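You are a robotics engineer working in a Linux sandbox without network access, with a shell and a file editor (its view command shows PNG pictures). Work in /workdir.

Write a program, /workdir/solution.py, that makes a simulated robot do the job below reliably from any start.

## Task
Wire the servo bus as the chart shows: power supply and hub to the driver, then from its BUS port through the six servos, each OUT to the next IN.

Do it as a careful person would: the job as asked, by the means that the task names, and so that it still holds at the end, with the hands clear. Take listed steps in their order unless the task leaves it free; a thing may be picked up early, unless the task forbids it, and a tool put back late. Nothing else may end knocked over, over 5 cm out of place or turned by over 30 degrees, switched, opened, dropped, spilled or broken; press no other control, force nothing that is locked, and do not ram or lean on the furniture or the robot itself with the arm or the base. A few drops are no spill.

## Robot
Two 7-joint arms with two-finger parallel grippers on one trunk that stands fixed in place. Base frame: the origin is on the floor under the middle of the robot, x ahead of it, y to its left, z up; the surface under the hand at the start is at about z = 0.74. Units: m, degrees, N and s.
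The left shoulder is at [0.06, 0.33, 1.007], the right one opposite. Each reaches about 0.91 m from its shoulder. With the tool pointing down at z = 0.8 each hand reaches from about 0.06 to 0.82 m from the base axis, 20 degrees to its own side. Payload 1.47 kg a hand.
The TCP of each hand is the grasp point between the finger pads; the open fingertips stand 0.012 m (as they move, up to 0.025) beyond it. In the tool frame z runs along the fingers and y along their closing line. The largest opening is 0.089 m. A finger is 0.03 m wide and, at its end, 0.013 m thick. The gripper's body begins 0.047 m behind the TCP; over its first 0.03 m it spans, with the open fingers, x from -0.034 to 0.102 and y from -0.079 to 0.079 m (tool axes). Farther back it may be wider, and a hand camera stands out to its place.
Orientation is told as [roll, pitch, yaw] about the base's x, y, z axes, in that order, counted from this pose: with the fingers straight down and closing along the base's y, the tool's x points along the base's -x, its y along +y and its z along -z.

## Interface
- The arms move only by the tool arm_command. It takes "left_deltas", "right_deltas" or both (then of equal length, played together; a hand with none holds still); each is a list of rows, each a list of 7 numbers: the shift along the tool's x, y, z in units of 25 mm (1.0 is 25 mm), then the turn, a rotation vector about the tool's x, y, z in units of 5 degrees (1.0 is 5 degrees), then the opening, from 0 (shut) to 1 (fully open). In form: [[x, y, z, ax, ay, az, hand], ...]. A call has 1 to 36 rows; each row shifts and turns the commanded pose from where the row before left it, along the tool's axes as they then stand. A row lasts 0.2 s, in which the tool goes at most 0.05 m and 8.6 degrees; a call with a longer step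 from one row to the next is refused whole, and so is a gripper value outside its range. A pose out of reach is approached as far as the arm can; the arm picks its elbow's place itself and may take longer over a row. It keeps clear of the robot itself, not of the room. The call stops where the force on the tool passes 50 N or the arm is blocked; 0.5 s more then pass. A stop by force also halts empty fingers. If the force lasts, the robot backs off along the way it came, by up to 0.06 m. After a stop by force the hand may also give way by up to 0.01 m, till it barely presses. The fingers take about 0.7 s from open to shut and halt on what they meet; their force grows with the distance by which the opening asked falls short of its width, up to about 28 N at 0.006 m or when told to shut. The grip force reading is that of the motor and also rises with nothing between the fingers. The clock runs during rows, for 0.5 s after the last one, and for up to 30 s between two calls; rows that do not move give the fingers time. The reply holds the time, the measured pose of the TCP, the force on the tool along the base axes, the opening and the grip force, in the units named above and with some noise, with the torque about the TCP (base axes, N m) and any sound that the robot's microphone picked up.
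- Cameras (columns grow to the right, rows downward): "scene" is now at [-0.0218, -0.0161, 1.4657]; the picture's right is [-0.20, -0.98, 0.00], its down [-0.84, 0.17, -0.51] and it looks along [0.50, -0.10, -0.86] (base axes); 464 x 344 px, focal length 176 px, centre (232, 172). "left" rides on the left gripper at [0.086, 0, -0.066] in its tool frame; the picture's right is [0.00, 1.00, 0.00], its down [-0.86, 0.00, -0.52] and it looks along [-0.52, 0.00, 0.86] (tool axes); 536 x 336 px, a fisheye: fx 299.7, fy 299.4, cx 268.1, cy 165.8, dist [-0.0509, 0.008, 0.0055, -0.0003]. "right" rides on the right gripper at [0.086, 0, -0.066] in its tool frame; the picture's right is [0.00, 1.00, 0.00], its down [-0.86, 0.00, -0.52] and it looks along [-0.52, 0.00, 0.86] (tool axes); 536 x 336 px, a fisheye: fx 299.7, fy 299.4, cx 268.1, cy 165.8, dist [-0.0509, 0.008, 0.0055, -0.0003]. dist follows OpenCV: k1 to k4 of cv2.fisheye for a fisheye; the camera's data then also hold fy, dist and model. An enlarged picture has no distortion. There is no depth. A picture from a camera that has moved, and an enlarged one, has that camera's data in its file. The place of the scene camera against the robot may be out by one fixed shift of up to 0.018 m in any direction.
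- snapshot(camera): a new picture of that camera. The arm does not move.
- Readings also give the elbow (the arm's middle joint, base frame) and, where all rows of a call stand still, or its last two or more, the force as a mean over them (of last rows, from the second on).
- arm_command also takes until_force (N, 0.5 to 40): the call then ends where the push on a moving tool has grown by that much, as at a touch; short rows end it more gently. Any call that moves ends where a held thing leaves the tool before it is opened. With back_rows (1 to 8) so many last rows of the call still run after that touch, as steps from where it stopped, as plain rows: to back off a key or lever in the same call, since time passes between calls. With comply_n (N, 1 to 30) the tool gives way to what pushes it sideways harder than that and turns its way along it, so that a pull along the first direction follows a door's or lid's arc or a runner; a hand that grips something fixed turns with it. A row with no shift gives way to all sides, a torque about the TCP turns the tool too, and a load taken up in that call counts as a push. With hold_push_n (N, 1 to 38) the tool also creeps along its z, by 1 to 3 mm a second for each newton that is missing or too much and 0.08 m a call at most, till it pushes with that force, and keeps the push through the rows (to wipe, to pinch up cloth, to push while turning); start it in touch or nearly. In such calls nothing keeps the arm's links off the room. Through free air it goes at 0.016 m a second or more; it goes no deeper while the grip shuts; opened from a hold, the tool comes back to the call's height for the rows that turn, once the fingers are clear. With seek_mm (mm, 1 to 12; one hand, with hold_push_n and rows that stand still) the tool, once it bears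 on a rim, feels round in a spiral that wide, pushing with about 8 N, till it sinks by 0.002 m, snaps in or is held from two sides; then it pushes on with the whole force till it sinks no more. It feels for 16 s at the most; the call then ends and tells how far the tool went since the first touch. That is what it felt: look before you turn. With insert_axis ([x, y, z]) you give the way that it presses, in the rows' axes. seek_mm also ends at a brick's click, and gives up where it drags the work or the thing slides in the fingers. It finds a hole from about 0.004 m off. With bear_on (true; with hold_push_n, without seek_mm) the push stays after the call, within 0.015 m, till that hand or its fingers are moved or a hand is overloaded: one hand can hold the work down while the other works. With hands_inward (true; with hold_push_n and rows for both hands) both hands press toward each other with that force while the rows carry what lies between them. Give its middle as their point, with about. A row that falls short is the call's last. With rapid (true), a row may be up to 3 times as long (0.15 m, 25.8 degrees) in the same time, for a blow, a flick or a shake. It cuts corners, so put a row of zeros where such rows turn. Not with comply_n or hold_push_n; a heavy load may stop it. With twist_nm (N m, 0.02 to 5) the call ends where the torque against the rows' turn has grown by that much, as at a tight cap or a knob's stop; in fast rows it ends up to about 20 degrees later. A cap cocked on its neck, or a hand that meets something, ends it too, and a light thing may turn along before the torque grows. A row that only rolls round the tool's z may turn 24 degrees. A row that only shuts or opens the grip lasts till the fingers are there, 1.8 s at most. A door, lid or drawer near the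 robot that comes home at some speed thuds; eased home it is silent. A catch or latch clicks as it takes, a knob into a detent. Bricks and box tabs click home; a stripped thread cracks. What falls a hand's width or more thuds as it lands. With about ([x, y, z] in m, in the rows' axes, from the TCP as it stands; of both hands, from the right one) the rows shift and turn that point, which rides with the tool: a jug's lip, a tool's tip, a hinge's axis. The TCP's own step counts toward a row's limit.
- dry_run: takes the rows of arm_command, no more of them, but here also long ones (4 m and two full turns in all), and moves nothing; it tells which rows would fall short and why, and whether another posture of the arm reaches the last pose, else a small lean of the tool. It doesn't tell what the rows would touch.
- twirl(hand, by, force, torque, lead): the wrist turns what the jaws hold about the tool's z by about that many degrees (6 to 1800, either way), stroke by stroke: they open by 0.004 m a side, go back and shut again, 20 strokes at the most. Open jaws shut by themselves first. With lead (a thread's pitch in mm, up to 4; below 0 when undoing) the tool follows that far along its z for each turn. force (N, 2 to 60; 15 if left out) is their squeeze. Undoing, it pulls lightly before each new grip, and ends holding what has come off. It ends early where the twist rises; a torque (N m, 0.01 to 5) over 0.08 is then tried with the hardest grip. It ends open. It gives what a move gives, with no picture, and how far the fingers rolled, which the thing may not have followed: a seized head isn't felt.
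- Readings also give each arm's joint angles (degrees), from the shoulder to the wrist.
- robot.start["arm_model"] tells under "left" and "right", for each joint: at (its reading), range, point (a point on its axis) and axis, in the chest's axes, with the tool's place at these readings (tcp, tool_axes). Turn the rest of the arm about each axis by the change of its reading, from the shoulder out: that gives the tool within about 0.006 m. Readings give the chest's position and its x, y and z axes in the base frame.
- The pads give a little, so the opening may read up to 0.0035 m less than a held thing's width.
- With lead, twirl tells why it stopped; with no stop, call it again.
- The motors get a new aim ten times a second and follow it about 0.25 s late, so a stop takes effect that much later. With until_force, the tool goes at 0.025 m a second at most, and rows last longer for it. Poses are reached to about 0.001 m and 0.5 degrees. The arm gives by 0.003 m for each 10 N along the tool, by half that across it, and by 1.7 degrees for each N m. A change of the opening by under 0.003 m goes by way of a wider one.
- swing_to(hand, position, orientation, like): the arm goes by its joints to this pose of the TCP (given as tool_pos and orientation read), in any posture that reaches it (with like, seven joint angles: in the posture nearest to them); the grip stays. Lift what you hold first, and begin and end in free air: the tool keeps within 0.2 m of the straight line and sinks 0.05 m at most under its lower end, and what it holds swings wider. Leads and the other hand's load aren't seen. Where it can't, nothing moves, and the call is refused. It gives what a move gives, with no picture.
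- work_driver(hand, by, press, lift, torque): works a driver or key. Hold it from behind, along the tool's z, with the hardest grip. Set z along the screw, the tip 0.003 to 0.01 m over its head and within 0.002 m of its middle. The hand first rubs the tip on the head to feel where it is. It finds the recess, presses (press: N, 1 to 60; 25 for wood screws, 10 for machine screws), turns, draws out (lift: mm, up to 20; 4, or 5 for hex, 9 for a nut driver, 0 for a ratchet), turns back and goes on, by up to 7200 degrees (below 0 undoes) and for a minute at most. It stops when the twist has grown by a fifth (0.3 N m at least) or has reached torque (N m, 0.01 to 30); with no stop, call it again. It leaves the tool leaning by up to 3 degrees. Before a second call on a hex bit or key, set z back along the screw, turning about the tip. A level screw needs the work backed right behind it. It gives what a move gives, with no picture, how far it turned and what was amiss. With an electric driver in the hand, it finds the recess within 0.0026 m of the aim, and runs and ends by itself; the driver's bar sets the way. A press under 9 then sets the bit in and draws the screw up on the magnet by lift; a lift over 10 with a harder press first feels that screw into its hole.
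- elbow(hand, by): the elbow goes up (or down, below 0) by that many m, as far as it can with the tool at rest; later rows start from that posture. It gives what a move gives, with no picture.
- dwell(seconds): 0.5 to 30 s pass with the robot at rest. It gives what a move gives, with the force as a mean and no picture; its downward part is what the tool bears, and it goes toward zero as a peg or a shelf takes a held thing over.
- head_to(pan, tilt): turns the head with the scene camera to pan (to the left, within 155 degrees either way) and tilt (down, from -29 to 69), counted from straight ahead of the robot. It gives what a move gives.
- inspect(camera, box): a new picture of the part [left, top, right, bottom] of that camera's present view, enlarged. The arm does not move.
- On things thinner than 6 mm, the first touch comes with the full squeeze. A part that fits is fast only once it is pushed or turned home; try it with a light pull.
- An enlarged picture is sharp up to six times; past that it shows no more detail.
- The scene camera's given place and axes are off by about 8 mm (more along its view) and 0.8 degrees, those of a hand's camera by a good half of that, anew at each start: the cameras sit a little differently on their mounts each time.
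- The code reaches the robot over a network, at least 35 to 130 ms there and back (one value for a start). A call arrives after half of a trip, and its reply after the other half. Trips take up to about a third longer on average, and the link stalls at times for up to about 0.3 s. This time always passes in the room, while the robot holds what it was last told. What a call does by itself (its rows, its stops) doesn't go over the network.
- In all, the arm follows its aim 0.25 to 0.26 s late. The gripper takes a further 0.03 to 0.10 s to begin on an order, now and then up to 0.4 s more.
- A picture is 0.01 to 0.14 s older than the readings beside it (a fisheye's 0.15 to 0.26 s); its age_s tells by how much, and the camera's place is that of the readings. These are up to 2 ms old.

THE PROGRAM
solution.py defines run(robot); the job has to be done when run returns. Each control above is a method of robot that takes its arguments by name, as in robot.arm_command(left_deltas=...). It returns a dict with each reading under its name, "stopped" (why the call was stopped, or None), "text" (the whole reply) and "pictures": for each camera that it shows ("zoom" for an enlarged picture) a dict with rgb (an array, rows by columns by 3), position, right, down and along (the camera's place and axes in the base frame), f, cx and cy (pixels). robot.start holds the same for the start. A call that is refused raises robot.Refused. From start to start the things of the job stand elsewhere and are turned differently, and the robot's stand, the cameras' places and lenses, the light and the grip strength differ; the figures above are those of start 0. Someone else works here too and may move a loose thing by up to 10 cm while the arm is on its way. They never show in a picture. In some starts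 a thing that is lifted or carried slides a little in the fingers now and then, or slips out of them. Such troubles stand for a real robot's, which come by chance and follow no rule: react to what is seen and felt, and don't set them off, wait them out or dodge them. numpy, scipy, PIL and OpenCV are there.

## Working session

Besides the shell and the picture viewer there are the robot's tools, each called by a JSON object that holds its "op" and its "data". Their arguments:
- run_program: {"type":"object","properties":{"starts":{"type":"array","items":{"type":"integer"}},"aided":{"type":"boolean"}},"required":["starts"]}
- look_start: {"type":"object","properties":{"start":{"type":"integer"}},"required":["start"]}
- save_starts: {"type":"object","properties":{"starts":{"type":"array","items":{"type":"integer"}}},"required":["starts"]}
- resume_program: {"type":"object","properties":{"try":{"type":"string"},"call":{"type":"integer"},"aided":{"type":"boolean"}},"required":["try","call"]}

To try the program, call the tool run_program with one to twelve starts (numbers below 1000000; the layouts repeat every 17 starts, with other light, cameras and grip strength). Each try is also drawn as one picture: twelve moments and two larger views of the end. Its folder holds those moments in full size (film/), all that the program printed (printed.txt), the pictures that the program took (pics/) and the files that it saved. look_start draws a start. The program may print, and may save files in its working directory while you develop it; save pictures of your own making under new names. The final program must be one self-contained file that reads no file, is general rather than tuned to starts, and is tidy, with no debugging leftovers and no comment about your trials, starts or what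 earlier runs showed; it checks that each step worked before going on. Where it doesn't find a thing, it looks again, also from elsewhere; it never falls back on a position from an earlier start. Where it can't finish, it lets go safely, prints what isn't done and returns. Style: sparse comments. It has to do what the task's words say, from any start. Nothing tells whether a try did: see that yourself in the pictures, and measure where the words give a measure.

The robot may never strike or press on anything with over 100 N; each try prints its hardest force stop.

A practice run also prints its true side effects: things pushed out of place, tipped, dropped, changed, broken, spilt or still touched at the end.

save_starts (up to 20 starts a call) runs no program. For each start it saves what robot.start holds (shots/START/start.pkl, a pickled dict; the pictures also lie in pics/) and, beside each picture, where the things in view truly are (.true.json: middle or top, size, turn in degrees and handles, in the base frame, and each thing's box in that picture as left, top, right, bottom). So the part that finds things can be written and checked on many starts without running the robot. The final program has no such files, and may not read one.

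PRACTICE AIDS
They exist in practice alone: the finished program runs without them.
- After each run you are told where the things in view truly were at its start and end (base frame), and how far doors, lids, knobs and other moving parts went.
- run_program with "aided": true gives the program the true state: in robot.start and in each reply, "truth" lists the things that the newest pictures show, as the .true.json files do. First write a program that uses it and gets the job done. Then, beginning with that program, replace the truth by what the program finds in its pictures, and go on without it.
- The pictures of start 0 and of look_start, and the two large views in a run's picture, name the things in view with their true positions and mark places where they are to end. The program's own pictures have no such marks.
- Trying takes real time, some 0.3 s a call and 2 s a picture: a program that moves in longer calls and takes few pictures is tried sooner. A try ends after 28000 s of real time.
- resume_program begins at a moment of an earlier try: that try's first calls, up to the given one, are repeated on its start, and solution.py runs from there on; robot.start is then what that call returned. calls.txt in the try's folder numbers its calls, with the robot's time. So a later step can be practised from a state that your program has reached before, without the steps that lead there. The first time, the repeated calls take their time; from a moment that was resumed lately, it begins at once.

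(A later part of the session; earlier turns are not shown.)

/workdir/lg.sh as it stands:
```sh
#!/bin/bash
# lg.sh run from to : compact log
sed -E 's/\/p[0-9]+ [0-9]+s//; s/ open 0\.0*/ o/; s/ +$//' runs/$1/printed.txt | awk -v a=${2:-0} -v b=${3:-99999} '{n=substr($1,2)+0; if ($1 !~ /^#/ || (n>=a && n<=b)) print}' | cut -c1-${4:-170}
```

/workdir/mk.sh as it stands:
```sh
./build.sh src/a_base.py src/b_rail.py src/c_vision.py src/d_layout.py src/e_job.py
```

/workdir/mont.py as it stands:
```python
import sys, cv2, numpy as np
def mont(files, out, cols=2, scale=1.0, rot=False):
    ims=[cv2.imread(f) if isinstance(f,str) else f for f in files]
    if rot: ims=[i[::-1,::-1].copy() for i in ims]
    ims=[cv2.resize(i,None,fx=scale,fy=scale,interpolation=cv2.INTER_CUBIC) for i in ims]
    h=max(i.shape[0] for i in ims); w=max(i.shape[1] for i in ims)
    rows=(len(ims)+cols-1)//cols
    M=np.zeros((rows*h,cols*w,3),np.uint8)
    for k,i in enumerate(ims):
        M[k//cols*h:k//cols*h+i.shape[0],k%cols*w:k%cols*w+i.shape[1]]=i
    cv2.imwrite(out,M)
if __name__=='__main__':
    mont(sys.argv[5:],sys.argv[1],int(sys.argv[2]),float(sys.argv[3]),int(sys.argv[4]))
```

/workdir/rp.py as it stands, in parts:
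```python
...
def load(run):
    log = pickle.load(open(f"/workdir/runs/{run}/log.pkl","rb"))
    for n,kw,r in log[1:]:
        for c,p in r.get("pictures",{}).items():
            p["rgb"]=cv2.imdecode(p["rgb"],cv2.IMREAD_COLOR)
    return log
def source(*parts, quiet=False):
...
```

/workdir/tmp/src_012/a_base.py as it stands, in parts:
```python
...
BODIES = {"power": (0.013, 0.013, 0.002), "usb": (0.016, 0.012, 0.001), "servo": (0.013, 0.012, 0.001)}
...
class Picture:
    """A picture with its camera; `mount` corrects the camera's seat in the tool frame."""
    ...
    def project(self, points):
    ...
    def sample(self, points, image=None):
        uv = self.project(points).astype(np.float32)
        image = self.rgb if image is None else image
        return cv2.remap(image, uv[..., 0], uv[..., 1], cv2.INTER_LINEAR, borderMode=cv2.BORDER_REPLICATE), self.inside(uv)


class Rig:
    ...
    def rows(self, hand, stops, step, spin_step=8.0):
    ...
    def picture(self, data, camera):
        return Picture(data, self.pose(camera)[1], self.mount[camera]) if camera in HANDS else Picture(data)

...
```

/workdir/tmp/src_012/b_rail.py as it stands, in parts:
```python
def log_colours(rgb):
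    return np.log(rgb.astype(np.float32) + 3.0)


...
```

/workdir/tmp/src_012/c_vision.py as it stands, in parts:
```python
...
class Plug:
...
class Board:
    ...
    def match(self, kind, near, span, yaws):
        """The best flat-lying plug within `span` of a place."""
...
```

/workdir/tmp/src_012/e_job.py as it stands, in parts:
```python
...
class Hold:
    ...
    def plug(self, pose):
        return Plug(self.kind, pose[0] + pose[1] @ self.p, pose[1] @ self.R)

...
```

View /workdir/tmp/m1.jpg

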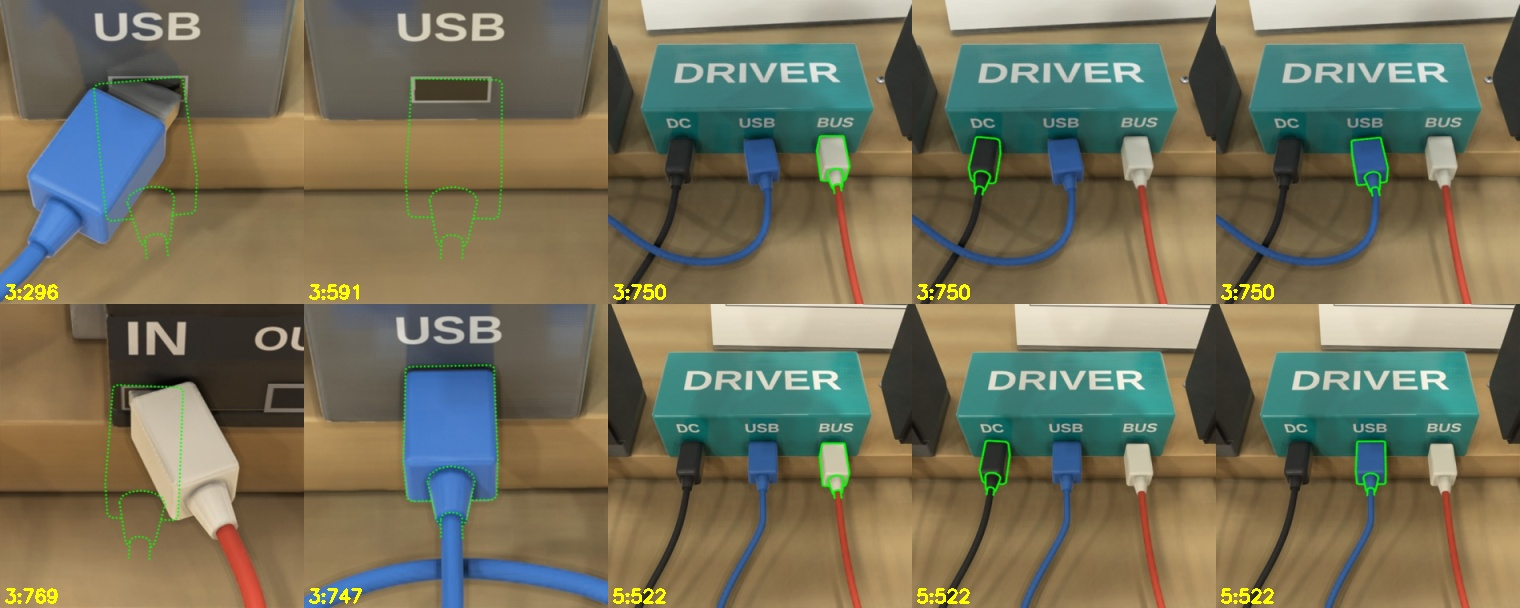

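View /workdir/tmp/m.jpg

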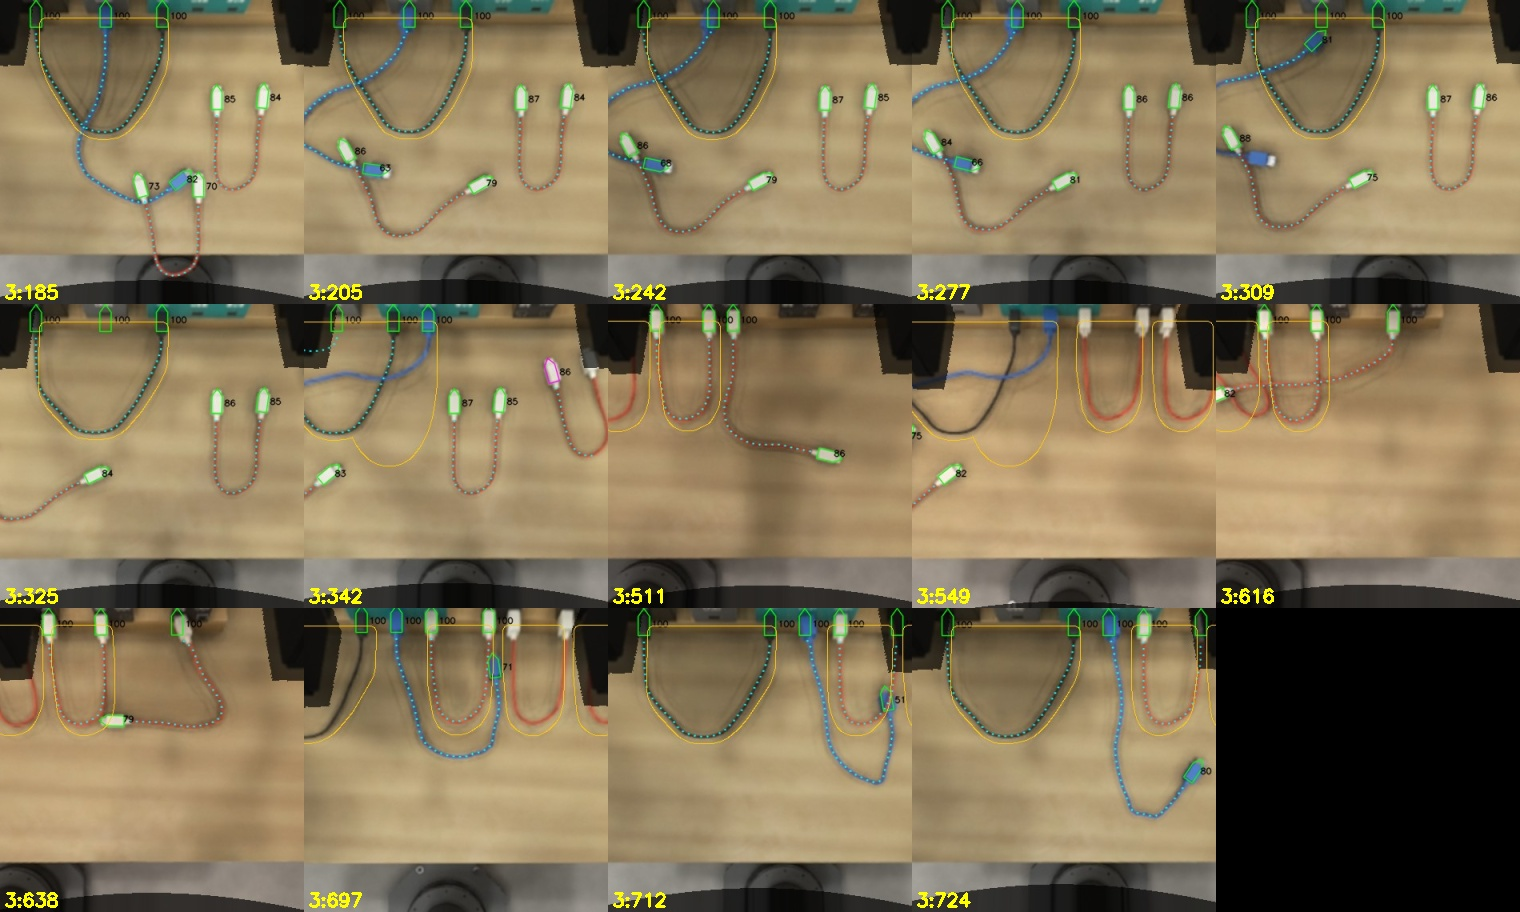

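```bash
cd /workdir && cat > j7.py <<'EOF'
import pickle,sys,glob,numpy as np,re
for run in sys.argv[1:]:
    log=pickle.load(open(f"runs/{run}/log.pkl","rb"))
    if run==sys.argv[1]: print([np.round(r).tolist() for r in log[0][2]["arm_model"]["left"]["range"]],[np.round(r).tolist() for r in log[0][2]["arm_model"]["right"]["range"]])
    calls=[l for l in log if "refused" not in l[2]]
    for line in open(f"runs/{run}/printed.txt"):
        m=re.match(r"#(\d+)/\S+ \S+ (left|right) at (\[.*?\]) (\[.*?\]) off \[(.*?)\] F \[(.*?)\] open \S+ ?(.*)",line)
        if m:
            off=np.array(m[5].split(),float); n=int(m[1])
            F=np.array(m[6].split(),float)
            if not m[7].strip() and np.linalg.norm(off)>4.5 and np.linalg.norm(F)<3:
                kw=calls[n][1]; rows=kw[m[2]+"_deltas"]
                print(run[-2:],n,m[2],m[3],m[4],"off",off,"still" if not any(rows[-1][:6]) else "moving",np.round(calls[n][2][m[2]+"_joint angles"]).astype(int), calls[n][2]["text"][:0])
            elif "stopped" in m[7] and "changed by as much" not in m[7]: print(run[-2:],n,m[2],m[3],m[7][:150])
EOF
python3 j7.py 012_start1 012_start2 012_start3 012_start4 012_start5 012_start6 | grep -v moving | cut -c1-220; python3 - <<'EOF'
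import pickle
log=pickle.load(open("/workdir/runs/012_start1/log.pkl","rb"))
calls=[l for l in log if "refused" not in l[2]]
for n in (149,150,153,156,158,159,163,164,167): print(n,calls[n][0],calls[n][2].get("left_joint angles"),calls[n][2].get("left_elbow"),calls[n][2].get("time"))
print(calls[167][2]["text"][:600])
EOF
```

```text
[[-175.0, 175.0], [-116.0, 118.0], [-175.0, 175.0], [-3.0, 181.0], [-175.0, 175.0], [-95.0, 178.0], [-175.0, 175.0]] [[-175.0, 175.0], [-116.0, 118.0], [-175.0, 175.0], [-3.0, 181.0], [-175.0, 175.0], [-95.0, 178.0], [-1
t1 167 left [0.7063 0.0826 0.8058] [-0.3 0.4 -1.4] off [ -0.6  -2.2 -44.5] still [-130  -88   85   53   92   96  176] 
t1 169 left [0.7053 0.0824 0.8315] [-0.3 0.4 -1.4] off [ -1.   -0.2 -18.8] still [-130  -86   84   52   91   98  176] 
t1 171 left [0.7042 0.0807 0.8456] [-0.4 -0.1 -1.9] off [-1.1 -1.7 -4.7] still [-130  -86   80   53   93  100  175] 
t1 173 left [0.3617 0.4021 1.095] [0.1 -0.2 -10.6] off [ 1.7  2.1 -5.1] still [-107  -70   42  120   44  115  103] 
t3 1 right [0.3645 -0.4002 1.097] [-0.1 -0.1 -9.9] off [ 4.5 -0.2 -2.9] still [  60  -54  -42  122  -33  101 -145] 
t3 29 right [0.4689 -0.1728 0.8419] [-0.1 -20.2 0.2] off [4.5 0.  1.2] still [ 100   -9  -81  147  -46   20 -120] 
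t3 353 left [0.5458 -0.0057 0.7972] [0.1 0.9 -0.4] off [-22.6  -0.7   0.6] still [-93 -88  86  91  88  95 175] 
t3 367 left [0.5601 -0.0038 0.8288] [-0.4 1.7 -0.7] off [ 200.1 -403.8 -271.2] still [-98 -90  80  86  91 102 175] 
t3 536 right [0.3977 -0.2307 1.008] [0 15.8 0.1] off [-5.8  0.2 -0.2] still [  45   22  -42   92 -164  -87    0] 
t3 580 right [0.4049 -0.4766 1.008] [-0.2 15.9 -0.1] off [ 1.4  4.3 -0. ] still [-106   44  110  113  -38  102 -166] 
t3 587 left [0.5354 0.2193 0.8407] [-0.1 0.1 0.1] off [ 1.9 -0.8 -4.6] still [  46   16  -34  122   13   45 -176] 
t3 597 right [0.5335 -0.0864 0.8405] [-0.2 0.1 0] off [-0.3 -1.5 -4.8] still [ -30   45   69  109  -48   62 -121] 
t3 698 left [0.356 0.3974 1.099] [-0.1 -0.2 9.9] off [-4.  -2.6 -0.6] still [  40  -44  -33  124  -22   94 -157] 
t3 723 left [0.4269 0.084 1.009] [-0.2 15.9 -0.1] off [ 4.  -3.2  1.5] still [  55    5  -26  103   10   86 -154] 
t3 751 left [0.3585 0.4032 1.097] [0 0 10] off [-1.5  3.2 -2.9] still [  36  -42  -32  124  -21   93 -160] 
t4 229 left [0.7081 0.0998 0.8124] [0.1 1.3 0] off [ -0.2  -0.7 -37.9] still [-131  -88   83   53   92   98  176] 
t4 231 left [0.7073 0.0998 0.8368] [0.1 1.3 -0.4] off [ -0.8   0.  -13.5] still [-132  -86   82   52   91  100  176] 
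t5 134 left [0.6288 0.0704 0.8184] [0.1 -0.1 5.8] off [-2.2 -2.1 49.9] still [-109  -87   85   81   87   95  175] 
t5 135 left [0.6293 0.0683 0.8367] [-0.1 -0.1 5.3] off [  0.5  -2.1 -13.8] still [-110  -86   82   80   88   98  175] 
t6 46 right [0.3639 -0.4012 1.096] [0.1 0 -10] off [ 3.9 -1.2 -4.1] still [  62  -55  -42  122  -34  102 -144] 
t6 243 left [0.3578 0.3979 1.097] [-0.3 -0.3 9.8] off [-2.2 -2.1 -3.4] still [   4  -34  -12  126   -6   88 -176] 
t6 481 left [0.6307 0.2661 0.8439] [-0.1 -0.2 0] off [-3.6 -2.9 -1.1] still [  10   27   -4  101    2   51 -175] 
t6 484 left [0.6347 0.1881 0.8403] [-0.1 -0.2 0] off [ 0.5 -0.9 -4.7] still [  15   31   -1   96    1   53 -167] 
149 dry_run None None None
150 arm_command [-99.7, -50.4, 112.0, 100.3, 50.8, 66.3, 100.4] [0.1502, 0.1064, 1.1775] 289.9
153 arm_command [-103.0, -56.4, 118.3, 101.5, 57.8, 60.1, 96.9] [0.1619, 0.0906, 1.1489] 295.1
156 arm_command [-123.4, -73.7, 109.0, 66.3, 67.1, 79.1, 175.0] [0.2602, 0.1154, 1.0713] 306.0
158 arm_command [-126.2, -80.9, 98.9, 59.8, 77.9, 88.2, 175.3] [0.2722, 0.1272, 1.0491] 308.1
159 arm_command [-128.7, -87.6, 87.2, 54.8, 89.6, 95.3, 175.8] [0.2836, 0.1306, 1.0225] 311.4
163 arm_command [-124.0, -87.9, 86.8, 62.1, 89.5, 93.6, 173.8] [0.2666, 0.1174, 1.0209] 316.4
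164 arm_command [-128.4, -89.2, 84.3, 55.7, 92.7, 95.6, 175.5] [0.2842, 0.1348, 1.0165] 318.8
167 arm_command [-129.8, -88.0, 84.6, 53.3, 91.9, 96.0, 175.5] [0.2879, 0.1402, 1.0208] 327.0
time: 327.0
left_tool_pos: [0.7063, 0.0826, 0.8058]
left_orientation: [-0.3, 0.4, -1.4]
left_ft_force: [0.0, 0.4, -0.4]
left_ft_torque: [0.01, 0.01, 0.01]
left_opening: 0.0201
left_grasp_force: 0.1
left_joint angles: [-129.8, -88.0, 84.6, 53.3, 91.9, 96.0, 175.5]
left_elbow: [0.2879, 0.1402, 1.0208]
left hand out of reach, approached as far as the arm can: row 3 (row 3: joint 7 at its end (1 is at the shoulder); short by 0.006 m and 0.0 degrees)
right_tool_pos: [0.3594, -0.4008, 1.0998]
right_orientation: [0.1, 0.1, -9.8]
right_ft_force: [-0.2, -0.1, 0.4]
right_ft_torque: [0.02, 0.03, -0.04]
r
```

```bash
cd /workdir && cat > solution.py <<'EOF'
import numpy as np
def run(robot):
    def show(t, r): print(t, r["time"], r["left_tool_pos"], r["left_orientation"], r["left_joint angles"], r["left_elbow"], r["stopped"], [l for l in r["text"].split("\n") if ":" not in l[:20]])
    show("start", robot.start)
    for by in (-0.03, -0.03, -0.03):
        try: show(by, robot.elbow(hand="left", by=by))
        except robot.Refused as e: print(e)
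    for k in range(2):
        show("up", robot.arm_command(left_deltas=[[0,0,-0.2,0,0,0,0]]*10, until_force=4))
        show("down", robot.arm_command(left_deltas=[[0,0,0.2,0,0,0,0]]*10, until_force=4))
    show("up", robot.arm_command(left_deltas=[[0,0,-0.2,0,0,0,0]]*10, until_force=4))
    for by in (0.03, -0.08):
        try: show(by, robot.elbow(hand="left", by=by))
        except robot.Refused as e: print(e)
EOF
```

```text
(no output)
```

{"op": "resume_program", "data": {"try": "012_start1", "call": 156}}

```text
start 1: the program ran to its end; ended at 321 s after 10 calls; force stops 0; side effects: none; picture: runs/013_start1/film.png
truly, at the start (base frame, m): power lead middle [0.488, 0.15, 0.743]; power plug middle [0.579, 0.159, 0.746], turned -99.0 degrees; power plug middle [0.571, 0.112, 0.746], turned -99.0 degrees; usb lead middle [0.562, 0.144, 0.743]; usb plug middle [0.646, 0.163, 0.746], turned -83.0 degrees; usb plug middle [0.652, 0.116, 0.746], turned -83.0 degrees; servo lead middle [0.618, 0.016, 0.743]; servo plug middle [0.681, 0.053, 0.746], turned -78.0 degrees; servo plug middle [0.691, 0.006, 0.746], turned -78.0 degrees; servo lead middle [0.623, -0.115, 0.743]; servo plug middle [0.677, -0.067, 0.746], turned -69.0 degrees; servo plug middle [0.696, -0.111, 0.746], turned -67.0 degrees; servo lead middle [0.552, -0.078, 0.743]; servo plug middle [0.62, -0.052, 0.746], turned -88.0 degrees; servo plug middle [0.622, -0.1, 0.746], turned -88.0 degrees; servo lead middle [0.592, -0.258, 0.743]
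truly, at the end (base frame, m): power lead middle [0.613, 0.179, 0.752]; power plug middle [0.713, 0.125, 0.775], turned -90.0 degrees; power plug middle [0.576, 0.112, 0.746], turned -157.0 degrees; usb lead middle [0.539, 0.118, 0.749]; usb plug middle [0.636, 0.088, 0.747], turned -107.0 degrees; usb plug middle [0.546, 0.02, 0.746], turned -138.0 degrees; servo lead middle [0.599, -0.006, 0.743]; servo plug middle [0.655, 0.029, 0.746], turned -80.0 degrees; servo plug middle [0.672, 0.001, 0.746], turned -68.0 degrees; servo lead middle [0.623, -0.115, 0.743]; servo plug middle [0.677, -0.067, 0.746], turned -69.0 degrees; servo plug middle [0.696, -0.111, 0.746], turned -67.0 degrees; servo lead middle [0.552, -0.078, 0.743]; servo plug middle [0.62, -0.052, 0.746], turned -88.0 degrees; servo plug middle [0.622, -0.1, 0.746], turned -88.0 degrees; servo lead middle [0.592, -0.258, 0.743]
start 302.7 [0.6881, 0.0834, 0.8058] [0.1, -0.8, -0.1] [-123.7, -74.6, 106.6, 64.8, 68.8, 81.4, 175.1] [0.2643, 0.1216, 1.07] None ["left joints allow a turn about the tool's z of: [360.0, 0.0]"]
-0.03 303.7 [0.688, 0.0833, 0.8059] [0.1, -0.9, -0.1] [-122.3, -82.7, 93.6, 64.5, 81.9, 89.0, 173.4] [0.2637, 0.1121, 1.0409] None []
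-0.03 304.8 [0.6881, 0.0837, 0.8059] [0.1, -0.9, -0.1] [-122.6, -90.3, 81.7, 64.4, 93.8, 96.4, 173.2] [0.2625, 0.1089, 1.0149] None []
-0.03 305.8 [0.6881, 0.0836, 0.8058] [0.1, -0.8, -0.1] [-124.4, -97.5, 70.1, 64.7, 105.7, 103.6, 174.2] [0.2662, 0.115, 0.9856] None []
up 308.4 [0.6876, 0.0836, 0.8567] [0.1, -0.8, -0.1] [-126.2, -93.3, 66.8, 62.1, 104.4, 107.9, 174.8] [0.2732, 0.1218, 1.0081] None ["left joints allow a turn about the tool's z of: [360.0, 0.0]"]
down 310.9 [0.6876, 0.0836, 0.8066] [0.1, -0.8, -0.1] [-124.3, -97.4, 70.2, 64.7, 105.5, 103.7, 174.1] [0.2679, 0.1167, 0.9853] None ["left joints allow a turn about the tool's z of: [360.0, 0.0]"]
up 313.5 [0.6874, 0.0844, 0.8567] [0.1, -0.8, -0.1] [-126.2, -93.4, 66.7, 62.2, 104.4, 107.9, 174.6] [0.2701, 0.1194, 1.0111] None ["left joints allow a turn about the tool's z of: [360.0, 0.0]"]
down 316.1 [0.6886, 0.0841, 0.806] [0.1, -0.8, -0.1] [-124.6, -97.4, 70.2, 64.4, 105.6, 103.6, 174.2] [0.2689, 0.1155, 0.9876] None ["left joints allow a turn about the tool's z of: [360.0, 0.0]"]
up 318.7 [0.6875, 0.0841, 0.8561] [0.1, -0.8, -0.1] [-126.2, -93.4, 66.7, 62.2, 104.5, 107.9, 174.7] [0.2736, 0.1194, 1.0115] None ["left joints allow a turn about the tool's z of: [360.0, 0.0]"]
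0.03 319.8 [0.6872, 0.0836, 0.8561] [0.0, -0.8, -0.1] [-124.0, -86.6, 78.4, 62.0, 92.5, 101.0, 173.8] [0.2688, 0.1184, 1.0337] None []
-0.08 320.8 [0.6875, 0.0842, 0.856] [0.1, -0.9, 0.0] [-126.0, -93.3, 67.0, 62.3, 104.1, 107.7, 174.6] [0.2737, 0.1224, 1.0128] None ['left hand out of reach, approached as far as the arm can: row 1']
```

```bash
cd /workdir && ./mk.sh; cat col.py t11.py off.py rp.py | head -120
```

```text
"""col.py run : replay a run with its own solution.py, collect (call, picture, plug) of fits and boards"""
import sys,pickle,os
from rp import *
def collect(run):
    g={"__name__":"sol"}
    src=open(f"/workdir/runs/{run}/solution.py").read()
    src=src[:src.index("import pickle as _pickle")]
    exec(compile(src,"sol","exec"),g)
    log=load(run); R=Replay(log); fits=[]; boards=[]
    def n(): return sum("refused" not in l[2] for l in log[1:R.i+1])
    pk=lambda pic:(pic.data,pic.position,pic.axes)
    g["note"]=lambda *a:None
    g["debug_fit"]=lambda pic,p:fits.append((n(),pk(pic),p.kind,p.p,p.R,p.score))
    g["debug_board"]=lambda *a,**k:None
    g["print"]=lambda *a:None
    g["run"](R)
    return fits
if __name__=="__main__":
    for run in sys.argv[1:]:
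        pickle.dump(collect(run),open(f"/workdir/tmp/fits_{run}.pkl","wb"))
from rp import *
from mont import mont
S=source("a_base","b_rail","c_vision",quiet=True)
def pic(pk):
    p=S.Picture(pk[0]); p.position,p.axes=pk[1],pk[2]; return p
def covered(picture, plug):
    w,h,_=S.BODIES[plug.kind]
    x,y=np.mgrid[-0.009:0.0091:0.0005,-1:1.01:0.1]
    top=np.stack([x,y*(w/2-0.0018),0*x+h/2],-1)
    colours=picture.sample(plug.p+top@plug.R.T,S.log_colours(cv2.GaussianBlur(picture.rgb,(0,0),1.0)))[0].reshape(-1,3)
    off=colours-np.median(colours,0); light=off.mean(1); tint=np.linalg.norm(off-light[:,None],axis=1)
    return [float(np.mean(tint>t)) for t in (0.2,0.3)]+[float(np.mean(abs(light)>t)) for t in (0.5,0.8)]
rows=[]
for s in (0,1,2,4):
    for n,pk,kind,p,R,score in pickle.load(open(f"tmp/fits_011_start{s}.pkl","rb")):
        P=pic(pk); pl=S.Plug(kind,p,R); c=covered(P,pl)
        rows.append((c[0]+c[2],s,n,kind,c,score,P,pl))
rows.sort(key=lambda r:-r[0]); ims=[]
for r in rows[:32]:
    u,v=r[6].project(r[7].p); sc=r[6].f/np.linalg.norm(r[7].p-r[6].position)*0.03
    im=cv2.resize(cv2.getRectSubPix(np.ascontiguousarray(r[6].rgb[...,::-1]),(int(2*sc),)*2,(float(u),float(v))),(200,200),interpolation=cv2.INTER_AREA)[::-1,::-1].copy()
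    cv2.putText(im,f"{r[1]}:{r[2]} s{r[5]:.2f}",(2,12),0,0.45,(0,255,255),1); cv2.putText(im," ".join(f"{c*100:.0f}" for c in r[4]),(2,195),0,0.5,(0,255,255),1); ims.append(im)
mont(ims,"tmp/m.jpg",8); print(len(rows))
"""offline: rebuild rail + boards of a run with the run's own code, for use with the present sources"""
import sys,pickle,os
from rp import *
def boards(run):
    f=f"/workdir/tmp/boards_{run}.pkl"
    if os.path.exists(f): return pickle.load(open(f,"rb"))
    g={"__name__":"sol"}
    src=open(f"/workdir/runs/{run}/solution.py").read()
    exec(compile(src[:src.index("import pickle as _pickle")],"sol","exec"),g)
    log=load(run); R=Replay(log); out=[]
    g["note"]=g["debug_fit"]=g["debug_board"]=g["print"]=lambda *a,**k:None
    job=g["Job"](R); job.find_rail(); rail=job.rail
    info=dict(origin=rail.origin,yaw=rail.yaw,slack=rail.slack,felt=rail.felt,mount=job.rig.mount,start=R.start)
    k=0; seated=[]; last=None
    lines=open(f"/workdir/runs/{run}/printed.txt").read().split("\n"); snaps={}
    for l in lines:
        if "=== plug" in l: last=l.split("-> ")[1].split(" upon")[0].split(" trapped")[0]
        if "heard: snap" in l: snaps[int(l[1:].split("/")[0])]=last
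    for n,kw,r in log[1:]:
        if "refused" in r: continue
        k+=1
        if k in snaps: seated.append(snaps[k])
        if "left_tool_pos" in r: st=r
        if n=="snapshot" and kw["camera"]!="scene": out.append((k,kw["camera"],r["pictures"][kw["camera"]],{a:b for a,b in st.items() if a!="pictures"},list(seated)))
    pickle.dump((info,out),open(f,"wb")); return info,out
def survey(S,info,item,link=None,earlier=()):
    class Rob: start=info["start"]
    rig=S.Rig(Rob); rig.mount=info["mount"]; k,hand,data,st,seated=item; rig.state=st
    rail=S.Rail(rig,info["origin"]); rail.yaw,rail.slack,rail.felt=info["yaw"],info["slack"],info["felt"]
    bench=S.Bench(rail); bench.seated=set(n for n in seated if n in S.PORTS)
    link=link or next((l for l in S.LINKS if l not in bench.wired()),S.LINKS[-1]); i=S.LINKS.index(link)
    pic=rig.picture(data,hand); y=pic.position[1]; face=rail.origin[0]
    B=S.Board(pic,rail,[face-0.36,y-0.27],[face+0.03,y+0.27],0.001,rig.fingers(hand))
    return S.Survey(bench,B,S.LINKS[max(i-1,0):i+2],earlier),link
def current(quiet=True):
    S=source("a_base","b_rail","c_vision","d_layout","e_job","dev",quiet=quiet); S.debug_board=S.debug_fit=lambda *a:None
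    return S
"""offline helpers: load logs, source"""
import pickle, cv2, numpy as np, sys
def load(run):
    log = pickle.load(open(f"/workdir/runs/{run}/log.pkl","rb"))
    for n,kw,r in log[1:]:
        for c,p in r.get("pictures",{}).items():
            p["rgb"]=cv2.imdecode(p["rgb"],cv2.IMREAD_COLOR)
    return log
def source(*parts, quiet=False):
    g={"__name__":"sol"}
    src="".join(open(f"/workdir/src/{p}.py").read() for p in parts)
    open("/workdir/tmp/_sol.py","w").write(src)
    exec(compile(src,"/workdir/tmp/_sol.py","exec"),g)
    def f(x):
        if isinstance(x,(float,np.floating)): return f"{x:.4g}"
        if isinstance(x,(np.ndarray,list,tuple)): return "["+" ".join(f(y) for y in x)+"]"
        return str(x)
    g["note"]=(lambda *a:None) if quiet else (lambda *a:print(*[f(x) for x in a]))
    class NS:
        def __getattr__(s,k): return g[k]
        def __setattr__(s,k,v): g[k]=v
    return NS()
class Replay:
    class Refused(Exception): pass
    def __init__(s,log): s.log=log; s.start=log[0][2]; s.i=0
    def __getattr__(s,name):
        def call(**kw):
            s.i+=1; n,k,r=s.log[s.i]
            assert n==name,(s.i,n,name)
            if "refused" in r: raise s.Refused(r["refused"])
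            return r
        return call
```

```bash
cd /workdir && sed -i 's/g\["debug_fit"\]=lambda pic,p:/g["debug_fit"]=lambda pic,p,name="":/' col.py && (timeout 560 python3 col.py 012_start2 & timeout 560 python3 col.py 012_start3; wait); ls -la tmp/fits_*
```

```text
-rw-r--r-- 1 agent agent 30190665 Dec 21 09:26 tmp/fits_011_start0.pkl
-rw-r--r-- 1 agent agent 37953961 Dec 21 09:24 tmp/fits_011_start1.pkl
-rw-r--r-- 1 agent agent 17251871 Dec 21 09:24 tmp/fits_011_start2.pkl
-rw-r--r-- 1 agent agent 18977027 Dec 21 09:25 tmp/fits_011_start4.pkl
-rw-r--r-- 1 agent agent 27602858 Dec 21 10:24 tmp/fits_012_start2.pkl
-rw-r--r-- 1 agent agent 62108696 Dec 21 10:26 tmp/fits_012_start3.pkl
```

```bash
cd /workdir && cat > t13.py <<'EOF'
from rp import *
from mont import mont
S=source("a_base","b_rail","c_vision",quiet=True)
def pic(pk):
    p=S.Picture(pk[0]); p.position,p.axes=pk[1],pk[2]; return p
def cov(picture, plug):
    width, height, _ = S.BODIES[plug.kind]
    x, y = np.mgrid[-0.017:0.0091:0.0005, -1:1.01:0.1]
    body = x > -0.0095
    top = np.stack([x, y * np.where(body, width / 2 - 0.0018, 0.0012), np.where(x > -0.011, height / 2, 0.003)], -1)
    colours = picture.sample(plug.p + top @ plug.R.T, S.log_colours(cv2.GaussianBlur(picture.rgb, (0, 0), 1.0)))[0]
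    off = colours - np.median(colours[body], axis=0)
    r,g,b=np.moveaxis(off,-1,0)
    light = off.mean(2); tint=np.linalg.norm(off - light[..., None], axis=2)
    old=np.mean((tint>0.27)|(light<-0.85))
    new=np.mean({"usb":(r-b>0.9),"power":abs(r-b)>0.7,"servo":(abs(r-b)>0.6)|(light<-1.2)}[plug.kind])
    return old,new
rows=[]
for run in ["011_start0","011_start1","011_start2","011_start4","012_start2","012_start3"]:
    for n,pk,kind,p,R,score in pickle.load(open(f"tmp/fits_{run}.pkl","rb")):
        P=pic(pk); pl=S.Plug(kind,p,R); c=cov(P,pl)
        if max(c)>0.02:
            u,v=P.project(pl.p); sc=P.f/np.linalg.norm(pl.p-P.position)*0.03
            im=cv2.resize(cv2.getRectSubPix(np.ascontiguousarray(P.rgb[...,::-1]),(int(2*sc),)*2,(float(u),float(v))),(150,150),interpolation=cv2.INTER_AREA)[::-1,::-1].copy()
            cv2.putText(im,f"{run[2]}{run[-1]}:{n} s{score:.2f}",(2,12),0,0.45,(0,255,255),1); cv2.putText(im," ".join(f"{x*100:.0f}" for x in c),(2,145),0,0.5,(0,255,255),1); rows.append((c[1],im))
rows.sort(key=lambda r:-r[0]); mont([r[1] for r in rows[:50]],"tmp/m.jpg",10); print(len(rows))
EOF
python3 t13.py
```

```text
47
```

View /workdir/tmp/m.jpg

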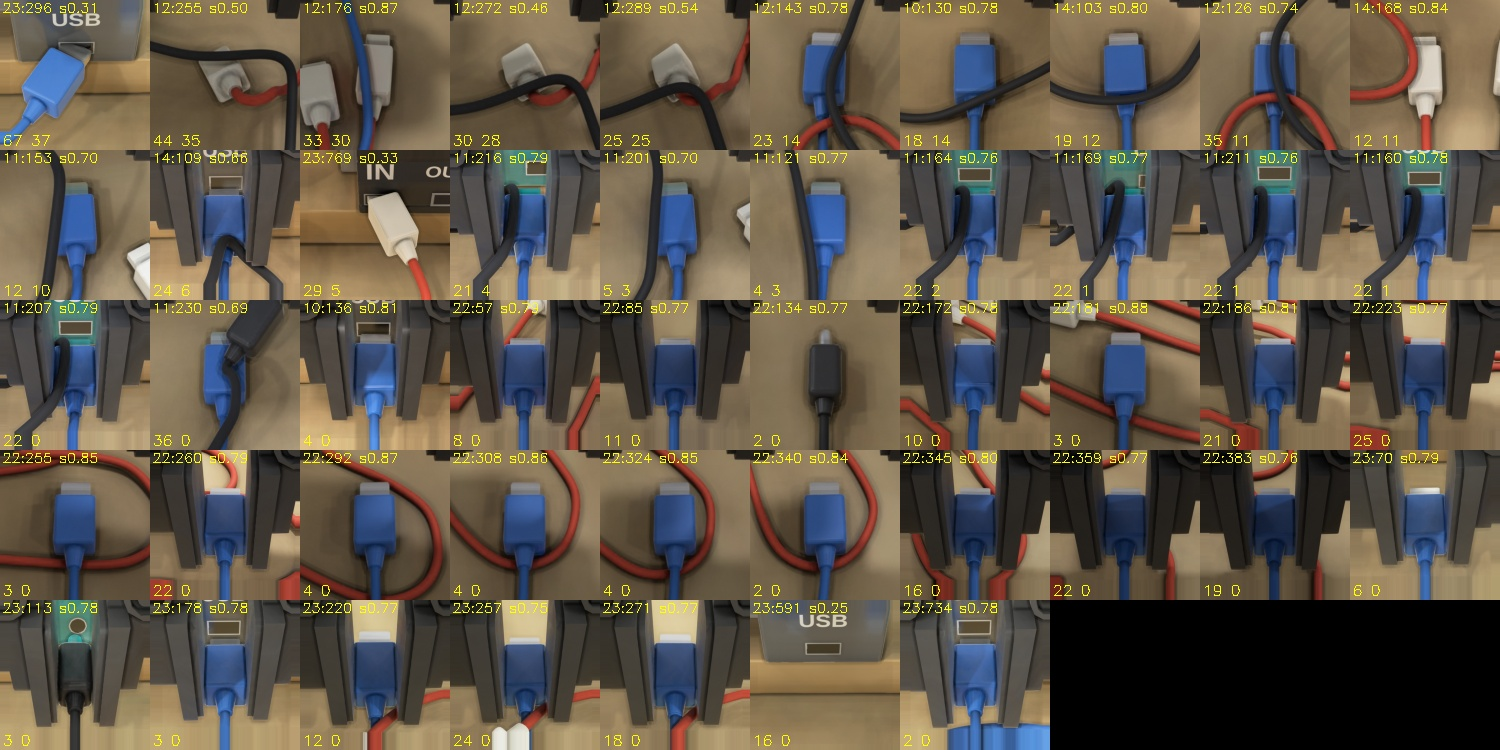

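```bash
cd /workdir && sed -i 's/"usb":(r-b>0.9)/"usb":(r-b>0.9)|((r-b>0.2)\&(b<-0.6))/' t13.py && python3 t13.py && python3 -c "
import cv2; im=cv2.imread('/workdir/tmp/m.jpg'); cv2.imwrite('/workdir/tmp/m.jpg', im[:450])"
```

```text
47
```

View /workdir/tmp/m.jpg

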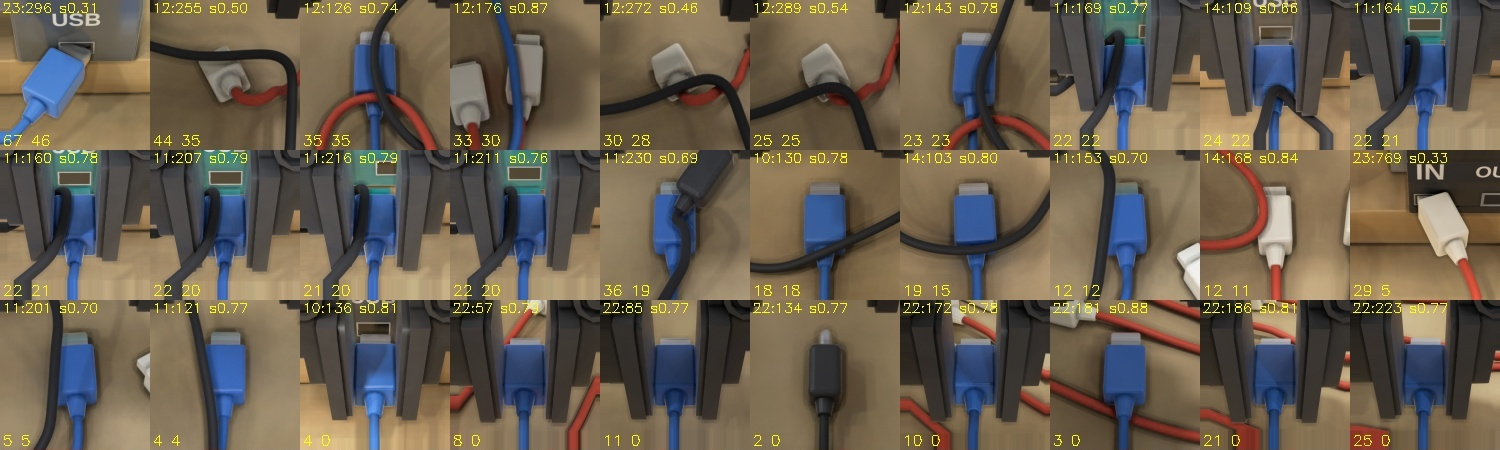

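```bash
cd /workdir && grep -hE "rewound" runs/012_start*/printed.txt | sed -E 's/\/p[0-9]+ [0-9]+s//; s/\.[0-9]+//g' | awk '{k=$3" "$4; $1="";$2=""; print}' | sort | uniq -c | sort -k2,3 | head -50; ./lg.sh 012_start3 528 537 260 | grep -vE "pair|^$"
```

```text
      1   left -1 [-78 -48 38 122 28 98 123]
      1   left -1 [-79 -49 38 122 28 98 123]
      1   left -1 [-79 -49 38 122 29 98 122]
      1   left -1 [-79 -49 38 122 29 98 123]
      1   left -1 [-79 -49 39 122 29 98 123]
      2   left -1 [-78 -49 38 122 28 98 123]
      1   left 1 [37 -41 -32 123 -21 93 -159]
      1   left 1 [37 -42 -32 123 -21 93 -158]
      1   left 1 [38 -42 -32 123 -21 93 -159]
      2   left 1 [37 -42 -32 123 -21 93 -159]
      3   left 1 [38 -42 -32 123 -21 93 -158]
      1   right -1 [-79 -49 38 122 28 98 123]
      3   right -1 [-79 -49 39 122 29 98 123]
      4   right -1 [-78 -49 38 122 28 98 123]
      1   right 1 [37 -41 -32 123 -20 93 -159]
      1   right 1 [37 -42 -32 123 -21 93 -158]
      2   right 1 [38 -42 -32 123 -21 93 -158]
#530 right at [0.3827 -0.422 1.01] [0 15.8 0.1] off [-0.8 -1.1 1.8] F [-0.29 -0.22 -0.04] o887
#533 right at [0.3848 -0.481 1.007] [0 15.8 0.1] off [1.3 -0.1 -0.8] F [0.22 -0.45 0.04] o887
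#536 right at [0.3977 -0.2307 1.008] [0 15.8 0.1] off [-5.8 0.2 -0.2] F [0.19 0.46 -0.16] o887
```

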